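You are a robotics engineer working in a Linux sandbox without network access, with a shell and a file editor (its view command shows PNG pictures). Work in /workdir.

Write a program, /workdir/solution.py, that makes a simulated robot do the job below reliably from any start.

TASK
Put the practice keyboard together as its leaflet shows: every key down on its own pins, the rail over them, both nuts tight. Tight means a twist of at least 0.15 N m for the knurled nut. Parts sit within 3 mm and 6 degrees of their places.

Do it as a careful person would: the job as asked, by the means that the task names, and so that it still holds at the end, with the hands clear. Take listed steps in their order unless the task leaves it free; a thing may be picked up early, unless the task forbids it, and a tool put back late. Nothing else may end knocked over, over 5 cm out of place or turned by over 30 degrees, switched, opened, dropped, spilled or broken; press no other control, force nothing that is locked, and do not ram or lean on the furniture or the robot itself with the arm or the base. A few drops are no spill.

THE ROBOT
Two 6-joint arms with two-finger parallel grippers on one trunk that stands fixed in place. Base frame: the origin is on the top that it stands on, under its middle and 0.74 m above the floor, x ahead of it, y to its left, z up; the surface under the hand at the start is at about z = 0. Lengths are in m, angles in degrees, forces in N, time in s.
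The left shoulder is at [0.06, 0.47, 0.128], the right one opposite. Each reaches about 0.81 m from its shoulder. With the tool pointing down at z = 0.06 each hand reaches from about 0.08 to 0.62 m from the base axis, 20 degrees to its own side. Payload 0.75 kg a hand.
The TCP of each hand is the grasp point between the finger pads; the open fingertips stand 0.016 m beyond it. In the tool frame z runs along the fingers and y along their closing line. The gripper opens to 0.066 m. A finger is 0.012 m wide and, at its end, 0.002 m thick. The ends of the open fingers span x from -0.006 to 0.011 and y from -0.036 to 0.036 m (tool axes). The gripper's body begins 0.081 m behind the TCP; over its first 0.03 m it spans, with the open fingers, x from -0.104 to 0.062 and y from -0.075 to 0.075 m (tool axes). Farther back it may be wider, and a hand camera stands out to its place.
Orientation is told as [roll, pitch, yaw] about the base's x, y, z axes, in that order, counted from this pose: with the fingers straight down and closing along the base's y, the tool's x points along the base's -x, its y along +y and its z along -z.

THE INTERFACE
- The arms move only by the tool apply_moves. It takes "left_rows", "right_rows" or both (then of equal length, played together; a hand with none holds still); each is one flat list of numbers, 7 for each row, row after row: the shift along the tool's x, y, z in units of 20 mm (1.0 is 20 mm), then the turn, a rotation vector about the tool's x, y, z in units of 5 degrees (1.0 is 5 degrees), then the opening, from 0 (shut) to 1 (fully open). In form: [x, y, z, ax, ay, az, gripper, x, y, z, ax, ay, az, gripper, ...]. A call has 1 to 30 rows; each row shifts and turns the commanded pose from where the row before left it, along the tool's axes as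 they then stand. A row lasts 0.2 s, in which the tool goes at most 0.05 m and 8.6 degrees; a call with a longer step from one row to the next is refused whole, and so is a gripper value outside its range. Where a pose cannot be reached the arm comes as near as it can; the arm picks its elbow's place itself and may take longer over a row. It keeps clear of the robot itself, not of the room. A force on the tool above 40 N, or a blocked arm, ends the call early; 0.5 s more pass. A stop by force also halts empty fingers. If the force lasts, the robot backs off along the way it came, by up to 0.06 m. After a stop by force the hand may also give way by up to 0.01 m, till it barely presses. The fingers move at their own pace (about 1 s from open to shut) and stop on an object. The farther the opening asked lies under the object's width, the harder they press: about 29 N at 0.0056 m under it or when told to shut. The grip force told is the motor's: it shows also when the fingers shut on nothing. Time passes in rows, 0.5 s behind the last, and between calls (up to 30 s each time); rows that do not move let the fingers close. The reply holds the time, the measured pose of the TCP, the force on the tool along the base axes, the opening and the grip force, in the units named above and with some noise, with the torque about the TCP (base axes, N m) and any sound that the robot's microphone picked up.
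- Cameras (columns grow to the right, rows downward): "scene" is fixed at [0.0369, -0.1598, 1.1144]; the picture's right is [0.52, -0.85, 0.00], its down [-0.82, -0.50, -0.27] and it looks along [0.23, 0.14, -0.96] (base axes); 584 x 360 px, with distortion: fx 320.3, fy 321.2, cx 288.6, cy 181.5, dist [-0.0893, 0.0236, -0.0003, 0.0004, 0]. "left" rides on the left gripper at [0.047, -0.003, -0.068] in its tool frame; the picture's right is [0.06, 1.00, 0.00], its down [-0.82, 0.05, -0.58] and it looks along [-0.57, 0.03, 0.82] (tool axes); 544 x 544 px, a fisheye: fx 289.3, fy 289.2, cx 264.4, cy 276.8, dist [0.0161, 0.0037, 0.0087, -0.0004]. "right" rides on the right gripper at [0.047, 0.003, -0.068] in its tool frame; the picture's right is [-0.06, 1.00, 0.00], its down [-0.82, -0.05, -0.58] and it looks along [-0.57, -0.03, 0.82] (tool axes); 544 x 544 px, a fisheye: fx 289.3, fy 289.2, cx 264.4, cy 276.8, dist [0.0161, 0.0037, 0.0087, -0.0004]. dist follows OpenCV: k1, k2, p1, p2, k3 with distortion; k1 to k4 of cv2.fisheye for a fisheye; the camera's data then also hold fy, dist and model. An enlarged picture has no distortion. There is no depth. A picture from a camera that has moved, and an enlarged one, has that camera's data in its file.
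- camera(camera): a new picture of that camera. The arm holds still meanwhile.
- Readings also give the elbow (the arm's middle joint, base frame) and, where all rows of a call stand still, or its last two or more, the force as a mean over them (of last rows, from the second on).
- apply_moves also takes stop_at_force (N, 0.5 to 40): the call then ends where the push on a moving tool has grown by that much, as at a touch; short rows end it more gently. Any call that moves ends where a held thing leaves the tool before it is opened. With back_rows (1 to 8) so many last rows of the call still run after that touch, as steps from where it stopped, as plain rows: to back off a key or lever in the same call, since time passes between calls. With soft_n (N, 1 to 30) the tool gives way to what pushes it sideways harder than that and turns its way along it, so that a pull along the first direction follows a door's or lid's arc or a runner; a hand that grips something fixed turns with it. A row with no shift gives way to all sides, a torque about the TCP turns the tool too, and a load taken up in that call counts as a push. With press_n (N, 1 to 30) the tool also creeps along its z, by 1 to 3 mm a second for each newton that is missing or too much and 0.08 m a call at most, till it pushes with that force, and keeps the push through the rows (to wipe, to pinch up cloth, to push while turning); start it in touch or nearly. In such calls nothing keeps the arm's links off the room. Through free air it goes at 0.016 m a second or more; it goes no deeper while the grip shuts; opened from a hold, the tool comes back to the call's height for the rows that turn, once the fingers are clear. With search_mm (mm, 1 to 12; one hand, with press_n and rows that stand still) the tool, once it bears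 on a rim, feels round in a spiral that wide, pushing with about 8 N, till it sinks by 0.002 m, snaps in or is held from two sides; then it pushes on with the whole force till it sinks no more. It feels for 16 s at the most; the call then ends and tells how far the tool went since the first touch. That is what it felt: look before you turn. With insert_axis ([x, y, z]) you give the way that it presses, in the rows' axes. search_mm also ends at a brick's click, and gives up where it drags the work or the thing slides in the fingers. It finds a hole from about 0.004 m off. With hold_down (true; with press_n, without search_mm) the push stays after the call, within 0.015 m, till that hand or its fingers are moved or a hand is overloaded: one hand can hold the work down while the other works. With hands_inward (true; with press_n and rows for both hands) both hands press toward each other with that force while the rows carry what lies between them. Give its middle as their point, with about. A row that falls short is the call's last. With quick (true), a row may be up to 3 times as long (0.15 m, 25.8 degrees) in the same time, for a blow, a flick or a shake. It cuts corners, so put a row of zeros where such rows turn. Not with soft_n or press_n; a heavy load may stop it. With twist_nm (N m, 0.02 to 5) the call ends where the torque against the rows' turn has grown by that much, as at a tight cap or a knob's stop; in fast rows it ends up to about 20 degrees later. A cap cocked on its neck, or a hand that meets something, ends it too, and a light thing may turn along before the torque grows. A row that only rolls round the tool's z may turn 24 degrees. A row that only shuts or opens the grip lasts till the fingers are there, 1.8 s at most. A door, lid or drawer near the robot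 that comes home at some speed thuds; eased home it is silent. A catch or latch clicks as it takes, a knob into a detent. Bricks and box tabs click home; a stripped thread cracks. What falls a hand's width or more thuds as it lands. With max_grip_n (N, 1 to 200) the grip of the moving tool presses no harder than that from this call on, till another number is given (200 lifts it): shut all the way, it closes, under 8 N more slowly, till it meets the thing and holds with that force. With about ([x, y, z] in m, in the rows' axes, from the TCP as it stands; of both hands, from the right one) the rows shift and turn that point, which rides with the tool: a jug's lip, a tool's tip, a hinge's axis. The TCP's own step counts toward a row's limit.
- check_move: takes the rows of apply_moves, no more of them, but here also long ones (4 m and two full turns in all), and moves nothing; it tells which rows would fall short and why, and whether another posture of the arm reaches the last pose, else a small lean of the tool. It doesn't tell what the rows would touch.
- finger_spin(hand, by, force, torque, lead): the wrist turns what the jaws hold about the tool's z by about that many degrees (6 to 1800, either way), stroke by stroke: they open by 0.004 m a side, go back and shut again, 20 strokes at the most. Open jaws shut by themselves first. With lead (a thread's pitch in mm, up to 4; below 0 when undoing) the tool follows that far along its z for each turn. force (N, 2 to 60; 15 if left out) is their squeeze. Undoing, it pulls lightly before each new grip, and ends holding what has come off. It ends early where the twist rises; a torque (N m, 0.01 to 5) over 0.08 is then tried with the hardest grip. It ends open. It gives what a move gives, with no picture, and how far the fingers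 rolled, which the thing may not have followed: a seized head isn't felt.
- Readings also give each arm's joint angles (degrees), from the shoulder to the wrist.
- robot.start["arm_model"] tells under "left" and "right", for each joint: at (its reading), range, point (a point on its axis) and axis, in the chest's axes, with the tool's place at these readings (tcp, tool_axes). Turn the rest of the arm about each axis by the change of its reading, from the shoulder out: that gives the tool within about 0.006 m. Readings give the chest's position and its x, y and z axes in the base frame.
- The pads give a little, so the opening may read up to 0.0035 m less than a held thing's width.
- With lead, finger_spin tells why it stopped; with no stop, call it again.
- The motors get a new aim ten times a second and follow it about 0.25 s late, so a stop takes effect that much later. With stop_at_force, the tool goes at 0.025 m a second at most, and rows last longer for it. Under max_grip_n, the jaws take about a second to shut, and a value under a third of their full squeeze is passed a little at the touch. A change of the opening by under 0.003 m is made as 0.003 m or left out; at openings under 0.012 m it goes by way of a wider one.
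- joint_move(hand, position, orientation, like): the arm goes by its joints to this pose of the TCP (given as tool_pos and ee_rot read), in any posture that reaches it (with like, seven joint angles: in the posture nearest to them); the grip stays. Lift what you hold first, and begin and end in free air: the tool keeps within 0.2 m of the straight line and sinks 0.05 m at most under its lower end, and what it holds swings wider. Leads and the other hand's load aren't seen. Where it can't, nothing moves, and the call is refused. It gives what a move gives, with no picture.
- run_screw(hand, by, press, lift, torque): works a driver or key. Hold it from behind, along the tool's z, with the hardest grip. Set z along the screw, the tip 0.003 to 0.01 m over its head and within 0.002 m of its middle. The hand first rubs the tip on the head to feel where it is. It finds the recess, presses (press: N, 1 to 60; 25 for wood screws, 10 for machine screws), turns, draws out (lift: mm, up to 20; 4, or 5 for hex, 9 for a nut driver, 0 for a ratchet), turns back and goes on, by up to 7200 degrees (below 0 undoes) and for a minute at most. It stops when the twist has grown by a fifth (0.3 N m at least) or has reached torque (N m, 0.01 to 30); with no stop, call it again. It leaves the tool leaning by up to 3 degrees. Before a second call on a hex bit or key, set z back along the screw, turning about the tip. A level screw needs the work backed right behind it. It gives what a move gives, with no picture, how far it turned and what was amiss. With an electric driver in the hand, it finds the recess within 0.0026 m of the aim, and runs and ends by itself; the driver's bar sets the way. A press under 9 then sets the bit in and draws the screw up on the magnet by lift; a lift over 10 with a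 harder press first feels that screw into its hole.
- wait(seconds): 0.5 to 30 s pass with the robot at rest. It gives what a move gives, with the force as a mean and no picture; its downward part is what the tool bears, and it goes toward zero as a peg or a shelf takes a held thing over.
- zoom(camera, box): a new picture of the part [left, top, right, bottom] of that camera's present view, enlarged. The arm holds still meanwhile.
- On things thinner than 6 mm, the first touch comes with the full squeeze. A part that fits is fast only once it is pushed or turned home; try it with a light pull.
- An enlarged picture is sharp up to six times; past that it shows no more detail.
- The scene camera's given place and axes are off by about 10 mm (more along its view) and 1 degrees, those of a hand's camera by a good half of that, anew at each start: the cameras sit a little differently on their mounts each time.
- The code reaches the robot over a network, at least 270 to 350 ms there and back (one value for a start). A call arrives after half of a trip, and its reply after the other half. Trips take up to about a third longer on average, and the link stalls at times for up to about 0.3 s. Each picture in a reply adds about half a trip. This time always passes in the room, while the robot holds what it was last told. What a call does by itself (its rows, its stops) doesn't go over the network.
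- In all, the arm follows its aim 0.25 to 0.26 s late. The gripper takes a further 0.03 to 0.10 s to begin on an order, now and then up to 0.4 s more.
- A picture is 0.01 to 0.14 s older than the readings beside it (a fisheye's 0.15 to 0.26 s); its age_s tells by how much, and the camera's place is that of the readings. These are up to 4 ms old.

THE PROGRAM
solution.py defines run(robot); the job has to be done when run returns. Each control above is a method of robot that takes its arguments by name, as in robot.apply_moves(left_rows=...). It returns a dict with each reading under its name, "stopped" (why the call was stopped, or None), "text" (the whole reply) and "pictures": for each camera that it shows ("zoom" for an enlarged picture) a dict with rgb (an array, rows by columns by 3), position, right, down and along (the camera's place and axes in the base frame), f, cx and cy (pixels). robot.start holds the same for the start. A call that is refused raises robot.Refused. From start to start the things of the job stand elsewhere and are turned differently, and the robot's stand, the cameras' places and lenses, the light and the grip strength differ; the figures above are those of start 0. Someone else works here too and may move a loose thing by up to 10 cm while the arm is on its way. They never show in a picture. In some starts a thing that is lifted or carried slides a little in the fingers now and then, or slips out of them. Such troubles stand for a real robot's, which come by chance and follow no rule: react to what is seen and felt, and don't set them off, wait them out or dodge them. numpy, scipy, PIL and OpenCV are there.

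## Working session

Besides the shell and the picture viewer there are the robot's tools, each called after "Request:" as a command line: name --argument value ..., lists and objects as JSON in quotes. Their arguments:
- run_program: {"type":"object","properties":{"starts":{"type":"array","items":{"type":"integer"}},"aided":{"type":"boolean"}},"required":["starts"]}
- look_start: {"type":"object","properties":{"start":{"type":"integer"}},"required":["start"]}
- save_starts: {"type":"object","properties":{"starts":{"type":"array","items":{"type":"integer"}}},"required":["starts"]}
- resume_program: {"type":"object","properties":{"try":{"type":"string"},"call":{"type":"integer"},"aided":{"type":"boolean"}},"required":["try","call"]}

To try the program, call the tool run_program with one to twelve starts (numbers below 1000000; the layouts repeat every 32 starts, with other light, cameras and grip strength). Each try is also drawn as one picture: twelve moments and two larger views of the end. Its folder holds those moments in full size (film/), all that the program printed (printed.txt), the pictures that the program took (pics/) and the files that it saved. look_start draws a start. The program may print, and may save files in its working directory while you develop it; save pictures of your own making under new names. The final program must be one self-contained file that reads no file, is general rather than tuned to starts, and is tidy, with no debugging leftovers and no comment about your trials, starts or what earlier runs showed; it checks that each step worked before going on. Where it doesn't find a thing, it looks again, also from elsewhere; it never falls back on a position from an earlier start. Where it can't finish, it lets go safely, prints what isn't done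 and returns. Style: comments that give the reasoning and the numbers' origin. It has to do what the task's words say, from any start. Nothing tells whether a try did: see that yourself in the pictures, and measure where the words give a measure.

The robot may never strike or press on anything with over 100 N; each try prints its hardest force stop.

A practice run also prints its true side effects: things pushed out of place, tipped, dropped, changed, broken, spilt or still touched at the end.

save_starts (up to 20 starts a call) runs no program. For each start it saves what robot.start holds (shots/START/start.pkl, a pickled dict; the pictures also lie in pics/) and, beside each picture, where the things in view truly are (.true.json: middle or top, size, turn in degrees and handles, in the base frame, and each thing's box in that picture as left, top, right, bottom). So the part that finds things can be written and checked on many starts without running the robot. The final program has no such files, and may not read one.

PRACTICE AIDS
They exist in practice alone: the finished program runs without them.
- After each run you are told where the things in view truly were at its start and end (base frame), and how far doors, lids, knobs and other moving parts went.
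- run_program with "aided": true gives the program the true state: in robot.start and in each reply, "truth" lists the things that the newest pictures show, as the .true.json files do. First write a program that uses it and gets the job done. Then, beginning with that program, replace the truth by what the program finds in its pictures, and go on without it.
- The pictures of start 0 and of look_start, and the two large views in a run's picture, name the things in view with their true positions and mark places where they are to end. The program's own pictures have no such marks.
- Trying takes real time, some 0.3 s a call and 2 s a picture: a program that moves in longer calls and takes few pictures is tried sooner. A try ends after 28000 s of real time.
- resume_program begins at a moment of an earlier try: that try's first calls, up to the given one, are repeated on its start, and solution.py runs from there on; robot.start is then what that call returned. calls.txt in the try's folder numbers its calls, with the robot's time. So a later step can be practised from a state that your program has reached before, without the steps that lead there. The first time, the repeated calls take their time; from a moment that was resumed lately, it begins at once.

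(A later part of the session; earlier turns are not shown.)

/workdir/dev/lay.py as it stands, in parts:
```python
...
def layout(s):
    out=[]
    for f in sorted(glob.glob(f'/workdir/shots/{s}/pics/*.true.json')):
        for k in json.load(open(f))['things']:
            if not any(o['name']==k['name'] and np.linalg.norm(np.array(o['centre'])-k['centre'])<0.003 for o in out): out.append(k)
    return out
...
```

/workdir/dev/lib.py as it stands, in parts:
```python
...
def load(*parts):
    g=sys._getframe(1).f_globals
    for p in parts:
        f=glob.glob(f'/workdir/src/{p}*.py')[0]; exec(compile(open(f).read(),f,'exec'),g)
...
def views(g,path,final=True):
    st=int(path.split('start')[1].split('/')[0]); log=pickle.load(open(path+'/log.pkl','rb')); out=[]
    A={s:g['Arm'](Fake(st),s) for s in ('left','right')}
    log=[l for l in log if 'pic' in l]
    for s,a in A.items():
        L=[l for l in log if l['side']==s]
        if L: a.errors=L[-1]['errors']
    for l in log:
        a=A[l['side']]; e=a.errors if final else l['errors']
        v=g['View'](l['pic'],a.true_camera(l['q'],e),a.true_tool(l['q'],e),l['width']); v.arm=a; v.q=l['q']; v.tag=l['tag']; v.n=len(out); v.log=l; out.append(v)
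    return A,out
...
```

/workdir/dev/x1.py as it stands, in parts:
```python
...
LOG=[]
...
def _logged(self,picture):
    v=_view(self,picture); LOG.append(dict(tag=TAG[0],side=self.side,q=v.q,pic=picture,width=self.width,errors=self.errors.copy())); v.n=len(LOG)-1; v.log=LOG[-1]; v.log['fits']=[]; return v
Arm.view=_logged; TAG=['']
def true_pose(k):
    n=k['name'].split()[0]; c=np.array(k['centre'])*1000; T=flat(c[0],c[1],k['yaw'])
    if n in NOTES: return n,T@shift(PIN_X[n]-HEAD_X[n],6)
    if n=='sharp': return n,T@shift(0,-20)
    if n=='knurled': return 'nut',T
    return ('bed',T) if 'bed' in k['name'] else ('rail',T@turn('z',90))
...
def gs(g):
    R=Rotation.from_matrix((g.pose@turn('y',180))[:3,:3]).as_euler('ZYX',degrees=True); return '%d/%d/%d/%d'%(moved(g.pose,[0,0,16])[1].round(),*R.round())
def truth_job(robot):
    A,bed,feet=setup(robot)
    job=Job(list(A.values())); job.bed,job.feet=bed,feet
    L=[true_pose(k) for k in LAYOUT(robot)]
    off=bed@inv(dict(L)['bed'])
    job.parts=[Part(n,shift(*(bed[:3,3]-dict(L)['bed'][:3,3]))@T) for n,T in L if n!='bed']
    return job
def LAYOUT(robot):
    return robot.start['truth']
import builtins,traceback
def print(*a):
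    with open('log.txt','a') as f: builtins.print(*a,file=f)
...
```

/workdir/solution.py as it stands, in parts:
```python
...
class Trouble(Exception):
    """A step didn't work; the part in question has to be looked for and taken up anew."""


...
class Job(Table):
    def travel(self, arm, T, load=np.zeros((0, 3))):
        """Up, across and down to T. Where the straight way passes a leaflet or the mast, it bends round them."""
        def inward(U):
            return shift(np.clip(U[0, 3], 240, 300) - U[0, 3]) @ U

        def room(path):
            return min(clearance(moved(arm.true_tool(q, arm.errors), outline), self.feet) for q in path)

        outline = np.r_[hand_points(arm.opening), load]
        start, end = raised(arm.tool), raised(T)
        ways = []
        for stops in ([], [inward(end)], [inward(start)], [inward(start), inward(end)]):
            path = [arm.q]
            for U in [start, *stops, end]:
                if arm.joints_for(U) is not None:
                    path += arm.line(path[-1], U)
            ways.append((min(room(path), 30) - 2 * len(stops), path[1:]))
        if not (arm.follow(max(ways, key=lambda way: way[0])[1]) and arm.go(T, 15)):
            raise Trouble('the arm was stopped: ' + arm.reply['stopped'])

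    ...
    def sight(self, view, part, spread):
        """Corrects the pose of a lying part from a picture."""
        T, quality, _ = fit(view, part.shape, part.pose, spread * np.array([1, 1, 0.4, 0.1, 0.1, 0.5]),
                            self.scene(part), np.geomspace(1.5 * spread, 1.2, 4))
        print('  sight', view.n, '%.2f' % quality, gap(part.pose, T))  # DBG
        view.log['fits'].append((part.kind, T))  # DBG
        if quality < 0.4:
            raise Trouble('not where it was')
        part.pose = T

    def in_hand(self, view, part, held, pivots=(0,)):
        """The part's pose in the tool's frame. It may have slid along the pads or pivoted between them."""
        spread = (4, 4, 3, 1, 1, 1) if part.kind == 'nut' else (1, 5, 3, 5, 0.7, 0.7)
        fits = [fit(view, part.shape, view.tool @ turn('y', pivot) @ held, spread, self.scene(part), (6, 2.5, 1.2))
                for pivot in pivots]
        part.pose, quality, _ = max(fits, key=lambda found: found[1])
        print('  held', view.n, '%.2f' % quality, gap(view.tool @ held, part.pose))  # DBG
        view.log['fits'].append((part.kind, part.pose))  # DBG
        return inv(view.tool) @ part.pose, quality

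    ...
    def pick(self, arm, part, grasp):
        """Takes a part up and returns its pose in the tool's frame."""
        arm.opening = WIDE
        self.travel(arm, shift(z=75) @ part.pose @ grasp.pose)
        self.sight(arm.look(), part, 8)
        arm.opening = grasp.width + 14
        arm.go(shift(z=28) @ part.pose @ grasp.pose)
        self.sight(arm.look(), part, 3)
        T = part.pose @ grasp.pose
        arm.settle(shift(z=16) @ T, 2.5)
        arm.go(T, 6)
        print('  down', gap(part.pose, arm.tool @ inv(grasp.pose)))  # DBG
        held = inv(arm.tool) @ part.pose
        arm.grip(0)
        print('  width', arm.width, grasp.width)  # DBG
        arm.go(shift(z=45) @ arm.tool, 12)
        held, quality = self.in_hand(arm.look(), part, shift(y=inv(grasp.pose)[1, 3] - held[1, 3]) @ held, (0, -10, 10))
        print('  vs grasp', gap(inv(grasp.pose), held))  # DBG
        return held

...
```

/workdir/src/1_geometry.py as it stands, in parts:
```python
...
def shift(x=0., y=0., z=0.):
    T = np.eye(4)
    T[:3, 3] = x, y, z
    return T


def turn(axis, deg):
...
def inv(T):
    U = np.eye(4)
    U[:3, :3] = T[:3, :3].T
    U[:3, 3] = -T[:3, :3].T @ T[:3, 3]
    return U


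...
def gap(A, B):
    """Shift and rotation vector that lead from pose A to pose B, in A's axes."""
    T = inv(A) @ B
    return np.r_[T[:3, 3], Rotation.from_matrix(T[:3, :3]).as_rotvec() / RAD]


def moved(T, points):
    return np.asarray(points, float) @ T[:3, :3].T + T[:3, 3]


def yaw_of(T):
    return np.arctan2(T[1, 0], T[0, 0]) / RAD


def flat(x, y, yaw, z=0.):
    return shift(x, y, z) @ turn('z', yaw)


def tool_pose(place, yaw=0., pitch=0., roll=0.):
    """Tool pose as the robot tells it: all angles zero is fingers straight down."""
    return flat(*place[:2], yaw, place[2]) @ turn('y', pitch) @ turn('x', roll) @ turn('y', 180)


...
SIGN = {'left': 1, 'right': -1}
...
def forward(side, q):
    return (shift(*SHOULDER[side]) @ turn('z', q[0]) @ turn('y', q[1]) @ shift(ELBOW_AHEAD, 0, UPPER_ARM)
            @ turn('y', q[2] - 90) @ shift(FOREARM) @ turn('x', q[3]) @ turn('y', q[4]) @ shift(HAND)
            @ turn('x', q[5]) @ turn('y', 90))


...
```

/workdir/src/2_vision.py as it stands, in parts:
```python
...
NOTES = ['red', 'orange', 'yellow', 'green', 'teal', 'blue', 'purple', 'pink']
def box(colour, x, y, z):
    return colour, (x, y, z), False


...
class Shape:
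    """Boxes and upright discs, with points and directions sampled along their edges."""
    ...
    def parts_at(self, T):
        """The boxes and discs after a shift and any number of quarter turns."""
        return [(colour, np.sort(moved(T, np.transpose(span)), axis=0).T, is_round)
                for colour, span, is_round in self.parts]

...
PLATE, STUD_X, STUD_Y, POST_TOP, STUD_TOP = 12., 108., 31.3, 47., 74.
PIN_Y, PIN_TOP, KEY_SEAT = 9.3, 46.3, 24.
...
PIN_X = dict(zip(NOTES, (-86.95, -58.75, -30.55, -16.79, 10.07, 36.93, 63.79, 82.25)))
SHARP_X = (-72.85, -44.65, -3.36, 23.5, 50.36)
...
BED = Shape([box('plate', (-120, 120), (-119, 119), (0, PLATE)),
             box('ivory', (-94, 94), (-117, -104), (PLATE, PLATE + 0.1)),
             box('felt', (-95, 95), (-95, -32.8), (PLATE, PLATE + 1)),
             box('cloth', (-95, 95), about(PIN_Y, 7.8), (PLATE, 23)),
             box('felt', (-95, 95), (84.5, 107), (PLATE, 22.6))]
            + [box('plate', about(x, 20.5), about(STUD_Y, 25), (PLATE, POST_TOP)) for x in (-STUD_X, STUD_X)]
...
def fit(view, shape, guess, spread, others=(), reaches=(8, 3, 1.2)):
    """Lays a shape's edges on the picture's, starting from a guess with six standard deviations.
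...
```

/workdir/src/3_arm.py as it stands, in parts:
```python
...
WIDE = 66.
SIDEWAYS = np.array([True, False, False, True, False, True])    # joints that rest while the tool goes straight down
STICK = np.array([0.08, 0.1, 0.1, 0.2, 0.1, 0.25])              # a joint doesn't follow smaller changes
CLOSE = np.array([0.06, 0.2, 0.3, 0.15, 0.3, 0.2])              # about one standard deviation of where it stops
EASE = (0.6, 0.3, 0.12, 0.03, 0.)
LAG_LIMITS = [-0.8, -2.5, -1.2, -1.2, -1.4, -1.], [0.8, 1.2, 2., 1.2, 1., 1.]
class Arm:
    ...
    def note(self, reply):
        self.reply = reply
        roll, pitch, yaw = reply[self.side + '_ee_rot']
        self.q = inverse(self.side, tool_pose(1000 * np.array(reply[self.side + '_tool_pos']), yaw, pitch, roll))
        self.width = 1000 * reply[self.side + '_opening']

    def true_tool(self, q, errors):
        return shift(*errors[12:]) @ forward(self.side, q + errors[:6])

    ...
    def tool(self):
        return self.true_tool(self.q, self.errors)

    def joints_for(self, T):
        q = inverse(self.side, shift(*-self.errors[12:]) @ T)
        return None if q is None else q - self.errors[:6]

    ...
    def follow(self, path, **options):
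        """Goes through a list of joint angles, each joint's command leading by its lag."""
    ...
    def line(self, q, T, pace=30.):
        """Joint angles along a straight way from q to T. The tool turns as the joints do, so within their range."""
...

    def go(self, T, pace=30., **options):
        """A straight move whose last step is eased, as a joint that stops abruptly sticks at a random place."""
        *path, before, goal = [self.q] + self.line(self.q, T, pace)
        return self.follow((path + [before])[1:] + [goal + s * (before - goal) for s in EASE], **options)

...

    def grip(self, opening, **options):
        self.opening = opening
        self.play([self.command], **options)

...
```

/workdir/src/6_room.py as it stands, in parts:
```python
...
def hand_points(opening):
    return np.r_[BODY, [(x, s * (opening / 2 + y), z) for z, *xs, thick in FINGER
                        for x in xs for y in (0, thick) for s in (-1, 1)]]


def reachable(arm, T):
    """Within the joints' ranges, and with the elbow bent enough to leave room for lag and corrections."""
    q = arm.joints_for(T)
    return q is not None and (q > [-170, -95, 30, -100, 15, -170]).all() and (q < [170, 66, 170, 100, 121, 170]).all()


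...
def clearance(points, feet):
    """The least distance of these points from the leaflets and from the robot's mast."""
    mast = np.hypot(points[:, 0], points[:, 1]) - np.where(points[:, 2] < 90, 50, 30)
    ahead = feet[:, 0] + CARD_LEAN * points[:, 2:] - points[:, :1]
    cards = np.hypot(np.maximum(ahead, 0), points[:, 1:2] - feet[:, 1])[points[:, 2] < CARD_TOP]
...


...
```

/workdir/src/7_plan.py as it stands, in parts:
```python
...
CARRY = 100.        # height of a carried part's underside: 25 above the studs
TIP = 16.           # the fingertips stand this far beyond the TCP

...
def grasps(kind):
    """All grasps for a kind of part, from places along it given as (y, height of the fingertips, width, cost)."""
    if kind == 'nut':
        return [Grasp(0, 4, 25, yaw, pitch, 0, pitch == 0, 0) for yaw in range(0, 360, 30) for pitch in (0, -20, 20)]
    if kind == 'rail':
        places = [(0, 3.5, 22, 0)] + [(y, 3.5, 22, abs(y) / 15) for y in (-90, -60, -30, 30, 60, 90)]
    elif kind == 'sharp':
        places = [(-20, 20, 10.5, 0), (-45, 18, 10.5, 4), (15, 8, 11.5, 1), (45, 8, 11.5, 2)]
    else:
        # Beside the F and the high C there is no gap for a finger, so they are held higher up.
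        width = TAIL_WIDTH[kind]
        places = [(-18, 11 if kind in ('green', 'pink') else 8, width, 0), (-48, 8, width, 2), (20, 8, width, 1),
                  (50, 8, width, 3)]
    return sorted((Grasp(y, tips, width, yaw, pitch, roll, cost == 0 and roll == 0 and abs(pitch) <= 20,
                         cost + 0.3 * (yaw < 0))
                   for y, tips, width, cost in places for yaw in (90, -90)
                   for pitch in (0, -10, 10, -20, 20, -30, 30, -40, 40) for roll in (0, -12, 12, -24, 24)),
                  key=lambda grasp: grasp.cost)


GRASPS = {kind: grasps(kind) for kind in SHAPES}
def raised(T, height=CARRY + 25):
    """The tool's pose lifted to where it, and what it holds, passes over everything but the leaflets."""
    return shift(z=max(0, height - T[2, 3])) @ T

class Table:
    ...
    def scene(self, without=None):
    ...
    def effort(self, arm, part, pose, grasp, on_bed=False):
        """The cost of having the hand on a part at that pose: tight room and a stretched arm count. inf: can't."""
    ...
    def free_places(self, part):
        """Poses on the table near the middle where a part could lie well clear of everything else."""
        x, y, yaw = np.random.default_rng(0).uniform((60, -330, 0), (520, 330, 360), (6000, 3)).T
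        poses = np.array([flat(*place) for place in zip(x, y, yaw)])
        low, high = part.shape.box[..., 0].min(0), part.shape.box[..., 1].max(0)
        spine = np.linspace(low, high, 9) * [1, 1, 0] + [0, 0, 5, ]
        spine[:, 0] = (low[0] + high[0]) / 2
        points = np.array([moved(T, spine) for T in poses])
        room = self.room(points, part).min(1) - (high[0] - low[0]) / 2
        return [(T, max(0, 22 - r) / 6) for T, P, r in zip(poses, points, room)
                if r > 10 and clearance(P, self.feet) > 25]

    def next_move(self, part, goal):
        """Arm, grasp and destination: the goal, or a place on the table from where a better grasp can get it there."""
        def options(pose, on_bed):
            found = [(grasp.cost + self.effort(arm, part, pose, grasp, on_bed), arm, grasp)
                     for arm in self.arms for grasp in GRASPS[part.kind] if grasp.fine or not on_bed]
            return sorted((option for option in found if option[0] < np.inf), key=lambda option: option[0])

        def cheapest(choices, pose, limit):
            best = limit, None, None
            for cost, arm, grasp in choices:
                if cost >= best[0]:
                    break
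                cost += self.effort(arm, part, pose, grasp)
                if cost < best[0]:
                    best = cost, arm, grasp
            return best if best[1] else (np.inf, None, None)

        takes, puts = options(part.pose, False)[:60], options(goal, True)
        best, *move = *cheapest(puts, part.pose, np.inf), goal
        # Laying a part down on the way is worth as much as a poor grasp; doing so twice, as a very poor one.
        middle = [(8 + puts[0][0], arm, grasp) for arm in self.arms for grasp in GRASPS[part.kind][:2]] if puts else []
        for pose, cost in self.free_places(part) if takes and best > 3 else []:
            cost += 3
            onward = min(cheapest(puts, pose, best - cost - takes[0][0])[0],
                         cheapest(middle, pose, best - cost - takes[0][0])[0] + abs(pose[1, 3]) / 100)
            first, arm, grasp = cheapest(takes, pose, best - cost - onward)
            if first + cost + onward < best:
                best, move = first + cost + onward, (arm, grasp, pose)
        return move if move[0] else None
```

```bash
cd /workdir; python3 - <<'E'
s=open('src/3_arm.py').read()
a=s.index("    def go(self"); b=s.index("    def grip(self")
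s=s[:a]+'''    def go(self, T, pace=30., first=()):
        """A straight move, after the joint angles in first. It ends gently, so the joints stop where they should."""
        path = [self.q, *first]
        *path, goal = path + self.line(path[-1], T, pace)
        return self.follow(path[1:] + [goal + s * (path[-1] - goal) for s in EASE])

    def settle(self, T, slack=1., tries=6):
        """Comes down to T afresh until all joints are close to it; small corrections would only stick and slip."""
        goal = self.joints_for(T)
        back = self.joints_for(shift(z=8) @ T) - goal + SIDEWAYS * 0.7
        for _ in range(tries):
            off = abs(self.q - goal) > slack * CLOSE
            if not (off.any() and self.follow([np.where(off | ~SIDEWAYS, goal + s * back, self.q)
                                               for s in (1, 1, *EASE)])):
                break

    def anchor(self):
        """Makes the commanded pose known again after the robot has changed it by itself."""
        T = forward(self.side, self.q)
        angles = Rotation.from_matrix((T @ turn('y', 180))[:3, :3]).as_euler('xyz', degrees=True)
        self.command = self.q
        self.note(self.robot.joint_move(hand=self.side, position=(T[:3, 3] / 1000).tolist(),
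                                        orientation=angles.tolist()))

'''+s[b:]
s=s.replace("CLOSE = np.array([0.06, 0.2, 0.3, 0.15, 0.3, 0.2])              # about one standard deviation of where it stops","CLOSE = np.array([0.07, 0.3, 0.45, 0.15, 0.4, 0.22])            # sideways, each of these is worth half a millimetre")
s=s.replace("EASE = (0.6, 0.3, 0.12, 0.03, 0.)","EASE = (0.5, 0.2, 0.05, 0.)")
open('src/3_arm.py','w').write(s)

s=open('src/7_plan.py').read()
s=s.replace("(-20, 20, 10.5, 0), (-45, 18, 10.5, 4)","(-20, 20, 10, 0), (-45, 18, 10, 4)")
s=s.replace('''        low, high = part.shape.box[..., 0].min(0), part.shape.box[..., 1].max(0)
        spine = np.linspace(low, high, 9) * [1, 1, 0] + [0, 0, 5, ]
        spine[:, 0] = (low[0] + high[0]) / 2
''','''        low, high = part.shape.bounds
        spine = np.array([((low[0] + high[0]) / 2, y, 5) for y in np.linspace(low[1], high[1], 12)])
''')
a=s.index("    def next_move")
s=s[:a]+'''    def next_move(self, part, seats):
        """Cost, arm, grasp, seat and lay-by for a part's next move.

        It goes to one of the seats, or else to a place on the table from where a better grasp can get it there.
        """
        def options(pose, seat=None):
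            return [(grasp.cost + self.effort(arm, part, pose, grasp, seat is not None), arm, grasp, seat)
                    for arm in self.arms for grasp in GRASPS[part.kind] if grasp.fine or seat is None]

        def ranked(found):
            return sorted((option for option in found if option[0] < np.inf), key=lambda option: option[0])

        def cheapest(choices, pose, limit):
            best = np.inf, None, None, None
            for cost, arm, grasp, seat in choices:
                if cost >= min(limit, best[0]):
                    break
                cost += self.effort(arm, part, pose, grasp)
                if cost < min(limit, best[0]):
                    best = cost, arm, grasp, seat
            return best

        takes = ranked(options(part.pose))[:60]
        puts = ranked(option for seat in seats for option in options(self.bed @ seat, seat))
        best = *cheapest(puts, part.pose, np.inf), None
        if takes and puts and best[0] > LAY_BY:
            # Where one lay-by won't do, any place that a plain grasp reaches is a start.
            plain = [(3 * LAY_BY + puts[0][0], arm, grasp, None) for arm in self.arms for grasp in GRASPS[part.kind][:2]]
            for pose, cost in self.free_places(part):
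                cost += LAY_BY
                cost += min(cheapest(puts, pose, best[0] - cost - takes[0][0])[0],
                            cheapest(plain, pose, best[0] - cost - takes[0][0])[0] + abs(pose[1, 3]) / 100)
                first, arm, grasp, _ = cheapest(takes, pose, best[0] - cost)
                if first + cost < best[0]:
                    best = first + cost, arm, grasp, None, pose
        return best
'''
s=s.replace("TIP = 16. ","LAY_BY = 3.         # the cost of laying a part down on the way; a grasp that leans by 20 degrees costs 1\nTIP = 16. ")
open('src/7_plan.py','w').write(s)

s=open('dev/x1.py').read()
s=s.replace("q=v.q,pic=picture,","q=v.q,pic={k:x for k,x in picture.items() if k!='rgb'},")
s=s.replace("    return robot.start['truth']\n",'''    out=list(robot.start['truth'])
    for l in LOG:
        for k in l['truth']:
            if not any(o['name']==k['name'] and np.linalg.norm(np.array(o['centre'])-k['centre'])<0.003 for o in out) and 'knurled' in k['name']: out.append(k)
    return out
''')
open('dev/x1.py','w').write(s)
s=open('dev/lib.py').read()
s=s.replace("    for s,a in A.items():\n        L=","    files=[f for f in sorted(glob.glob(path+'/pics/*.png'),key=lambda f:int(f.split('/')[-1].split('_')[0])) if '/000_' not in f and 'scene' not in f]\n    for l,f in zip(log,files):\n        if 'rgb' not in l['pic']: l['pic']['rgb']=cv2.imread(f)[...,::-1]\n    for s,a in A.items():\n        L=")
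open('dev/lib.py','w').write(s)
E
cat > src/8_job.py <<'E'


# ---------------------------------------------------------------- handling

class Trouble(Exception):
    """A step didn't work; the part in question has to be looked for and taken up anew."""


def levelled(T, z=0.):
    return flat(*T[:2, 3], yaw_of(T), z)


class Job(Table):

    def travel(self, arm, T, load=np.zeros((0, 3))):
        """Up, across and down to T. Where the straight way passes a leaflet or the mast, it bends round them."""
        def inward(U):
            return shift(np.clip(U[0, 3], 240, 300) - U[0, 3]) @ U

        def room(path):
            return min(clearance(moved(arm.true_tool(q, arm.errors), outline), self.feet) for q in path)

        outline = np.r_[hand_points(arm.opening), load]
        start, end = raised(arm.tool), raised(T)
        ways = []
        for stops in ([], [inward(end)], [inward(start)], [inward(start), inward(end)]):
            path = [arm.q]
            for U in [start, *stops, end]:
                if arm.joints_for(U) is not None:
                    path += arm.line(path[-1], U)
            ways.append((min(room(path), 30) - 2 * len(stops), path[1:]))
        if not arm.go(T, 20, max(ways, key=lambda way: way[0])[1]):
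            raise Trouble('the arm was stopped: ' + arm.reply['stopped'])

    def park(self, arm):
        self.travel(arm, tool_pose((280, 470 * SIGN[arm.side], 200)))

    def sight(self, view, part, spread):
        """Corrects the pose of a lying part from a picture."""
        T, quality, _ = fit(view, part.shape, part.pose, spread * np.array([1, 1, 0.4, 0.1, 0.1, 0.5]),
                            self.scene(part), np.geomspace(1.5 * spread, 1.2, 4))
        print('  sight', view.n, '%.2f' % quality, gap(part.pose, T))  # DBG
        view.log['fits'].append((part.kind, T))  # DBG
        if quality < (0.2 if part.kind == 'nut' else 0.4):
            raise Trouble('not where it was')
        part.pose = T

    def in_hand(self, view, part, held, pivots=(0,)):
        """The part's pose in the tool's frame. It may have slid along the pads or pivoted between them."""
        spread = (1.5, 1.5, 1.5, 1, 1, 0.1) if part.kind == 'nut' else (1, 3, 2, 3, 0.5, 0.5)
        fits = [fit(view, part.shape, view.tool @ turn('y', pivot) @ held, spread, self.scene(part), (6, 2.5, 1.2))
                for pivot in pivots]
        part.pose, quality, _ = max(fits, key=lambda found: found[1])
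        print('  held', view.n, '%.2f' % quality, gap(view.tool @ held, part.pose))  # DBG
        view.log['fits'].append((part.kind, part.pose))  # DBG
        return inv(view.tool) @ part.pose, quality

    def sight_bed(self, view, guess, spread):
        """The pose of the bed with all that is in place on it, as this picture shows it."""
        shape = Shape(BED.parts + [piece for part in self.parts if part.seat is not None
                                   for piece in part.shape.parts_at(part.seat)], step=4)
        T, quality, _ = fit(view, shape, guess, spread * np.array([1, 1, 0.6, 0.12, 0.12, 0.25]),
                            [(part.shape, part.pose) for part in self.parts if part.seat is None], (4, 2, 1.2))
        print('  bed', view.n, '%.2f' % quality, gap(self.bed, T))  # DBG
        view.log['fits'].append(('bed', T))  # DBG
        return T

    def put_bed(self, T):
        self.bed = levelled(T)
        for part in self.parts:
            if part.seat is not None:
                part.pose = self.bed @ part.seat

    def pick(self, arm, part, grasp):
        """Takes a part up and returns its pose in the tool's frame."""
        arm.opening = WIDE
        self.travel(arm, shift(z=75) @ part.pose @ grasp.pose)
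        self.sight(arm.look(), part, 8)
        arm.opening = grasp.width + 14
        arm.go(shift(z=24) @ part.pose @ grasp.pose, 20)
        self.sight(arm.look(), part, 3)
        T = part.pose @ grasp.pose
        arm.settle(shift(z=20) @ T, 3)
        arm.go(T, 7)
        print('  down', gap(part.pose, arm.tool @ inv(grasp.pose)))  # DBG
        held = inv(arm.tool) @ part.pose
        arm.grip(0)
        print('  width', arm.width, grasp.width)  # DBG
        arm.go(shift(z=45) @ arm.tool, 15)
        held, quality = self.in_hand(arm.look(), part, shift(y=inv(grasp.pose)[1, 3] - held[1, 3]) @ held, (0, -10, 10))
        print('  vs grasp', gap(inv(grasp.pose), held))  # DBG
        return held

    def release(self, arm, grasp, room):
        arm.grip(grasp.width + 2 * room)
        arm.go(shift(z=50) @ arm.tool, 15)

    def lay_down(self, arm, part, grasp, held, pose):
        self.travel(arm, shift(z=20) @ pose @ inv(held), moved(held, part.shape.points[::10]))
        held, quality = self.in_hand(arm.look(), part, held)
        arm.go(pose @ inv(held), 7)
        part.pose = levelled(arm.tool @ held)
        self.release(arm, grasp, 5)

    def fit_on(self, arm, part, grasp, held, seat):
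        """Lowers a held part over its pins or studs."""
        def above(height):
            return bed @ shift(z=height) @ aim @ inv(held)

        def look(pivots=(0,)):
            nonlocal held, bed
            view = arm.look()
            held, quality = self.in_hand(view, part, held, pivots)
            bed = self.sight_bed(view, bed, 2.5 if bed is self.bed else 0.8)
            print('  off', gap(bed @ aim, part.pose), arm.reply[arm.side + '_force'])  # DBG
            return gap(bed @ aim, part.pose)

        bed = self.bed
        entry = (PIN_TOP if part.kind in NOTES + ['sharp'] else STUD_TOP) - seat[2, 3]
        aim = seat @ turn('x', 2) if part.kind == 'sharp' else seat @ turn('z', 0.25) if part.kind in NOTES else seat
        overview = bed @ shift(0, -25, 0) @ inv(bed) @ raised(above(0))
        self.travel(arm, overview if reachable(arm, overview) else raised(above(0)), moved(held, part.shape.points[::10]))
        look((0, -10, 10))
        for attempt in range(5):
            arm.go(above(entry + 7), 15, arm.line(arm.q, raised(above(0))) * (attempt == 0))
            look()
            arm.settle(above(entry + 7))
            print('  settled', gap(bed @ aim, arm.tool @ held))  # DBG
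            if part.kind == 'nut':
                arm.go(above(entry - 4), 3)
                look()
                return self.screw(arm, part, grasp)
            arm.go(above(9 if part.kind in ('green', 'pink') else entry - 12), 4)
            off = look((0, -10, 10))
            if off[2] < entry - 7 and abs(off[3]) < 2.5:
                break
            print('  RETRY')  # DBG
            arm.go(shift(z=18) @ arm.tool, 8)
        if part.kind not in ('green', 'pink'):
            arm.go(above(1), 4)
        self.release(arm, grasp, 3)
        view = arm.look()
        part.pose = self.bed @ seat
        self.put_bed(bed := self.sight_bed(view, bed, 1.5))
        T, quality, _ = fit(view, part.shape, bed @ seat, (1.5, 2, 3, 2, 1, 1), self.scene(part), (4, 2, 1.2))
        view.log['fits'].append((part.kind, T))  # DBG
        print('  SEATED', view.n, '%.2f' % quality, gap(bed @ seat, T))  # DBG
        part.seat = seat

    def screw(self, arm, part, grasp):
        for i, by in enumerate((360, 720, 1800, 1800, 1800, 1800)):
            r = arm.robot.finger_spin(hand=arm.side, by=by, force=15, torque=0.3, lead=1.0)
            arm.note(r)
            v = arm.look()
            print('  spin', by, arm.q, r['text'], [(k['centre'], k['tilt'], k['yaw']) for k in v.log['truth'] or [] if 'nut' in k['name']])
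            if r['stopped']:
                break
        arm.command, arm.opening = arm.q, arm.width
        arm.go(shift(z=50) @ arm.tool, 15)
        arm.anchor()
        print('  anchored', arm.command - arm.q)
        arm.look()
        part.seat = inv(self.bed) @ part.pose

    def install(self, kind, seats):
        part = None
        for _ in range(4):
            choices = [part] if part else [part for part in self.parts if part.kind == kind and part.seat is None]
            (_, arm, grasp, seat, lay_by), part = min(((self.next_move(part, seats), part) for part in choices),
                                                      key=lambda move: move[0][0])
            print(part.kind, arm.side, gs(grasp), 'goal' if lay_by is None else (lay_by[:2, 3], round(yaw_of(lay_by))), 't', arm.reply['t'])  # DBG
            for other in self.arms:
                if other is not arm and abs(other.tool[1, 3]) < 400:
                    self.park(other)
            self.part = part
            held = self.pick(arm, part, grasp)
            if lay_by is None:
                return self.fit_on(arm, part, grasp, held, seat)
            self.lay_down(arm, part, grasp, held, lay_by)


STEPS = ([(note, [shift(PIN_X[note], PIN_Y, KEY_SEAT)]) for note in NOTES]
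         + [('sharp', [shift(x, PIN_Y, KEY_SEAT)]) for x in SHARP_X]
         + [('rail', [flat(0, STUD_Y, yaw, POST_TOP) for yaw in (90, -90)])]
         + [('nut', [flat(x, STUD_Y, yaw, POST_TOP + 12) for yaw in range(0, 360, 30)]) for x in (-STUD_X, STUD_X)])
E
cat > dev/m1.py <<'E'
def main(robot):
    job=truth_job(robot); print([p.kind for p in job.parts])
    odd=int(round(robot.start['truth'][0]['centre'][0]*1000)) in KEYS_AT
    for kind,seats in ([STEPS[i] for i in (0,1,2,3,8,9)] if odd else STEPS[13:]):
        TAG[0]=kind
        for rep in range(2):
            try: job.install(kind,seats); break
            except Trouble as e:
                print('TROUBLE',e); a=min(job.arms,key=lambda a:np.linalg.norm(a.tool[:2,3]-job.part.pose[:2,3]))
                a.opening=WIDE; a.go(raised(a.tool)); v=a.look()
                c=[true_pose(k)[1] for k in v.log['truth'] if k['name'].split()[0]==kind or kind in k['name']]
                job.part.pose=min(c,key=lambda T:np.linalg.norm(T[:2,3]-job.part.pose[:2,3]))
    for a in job.arms: job.park(a)
E
python3 - <<'E'
import sys; sys.path.insert(0,'/workdir/dev')
from lay import layout
print({s:round(layout(s)[0]['centre'][0]*1000) for s in (0,1,2,3,4,5,6,7,8,9,12,14)})
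E
python3 -c "
import pickle;print([k for k in pickle.load(open('/workdir/shots/0/start.pkl','rb'))])"
```

```text
{0: 305, 1: 243, 2: 317, 3: 325, 4: 313, 5: 287, 6: 302, 7: 326, 8: 317, 9: 309, 12: 320, 14: 329}
['stopped', 'text', 't', 'left_tool_pos', 'left_ee_rot', 'left_force', 'left_ft_torque', 'left_opening', 'left_grasp_force', 'left_joint angles', 'left_elbow', 'right_tool_pos', 'right_ee_rot', 'right_force', 'right_ft_torque', 'right_opening', 'right_grasp_force', 'right_joint angles', 'right_elbow', 'chest position', 'chest axes', 'pictures', 'arm_model']
```

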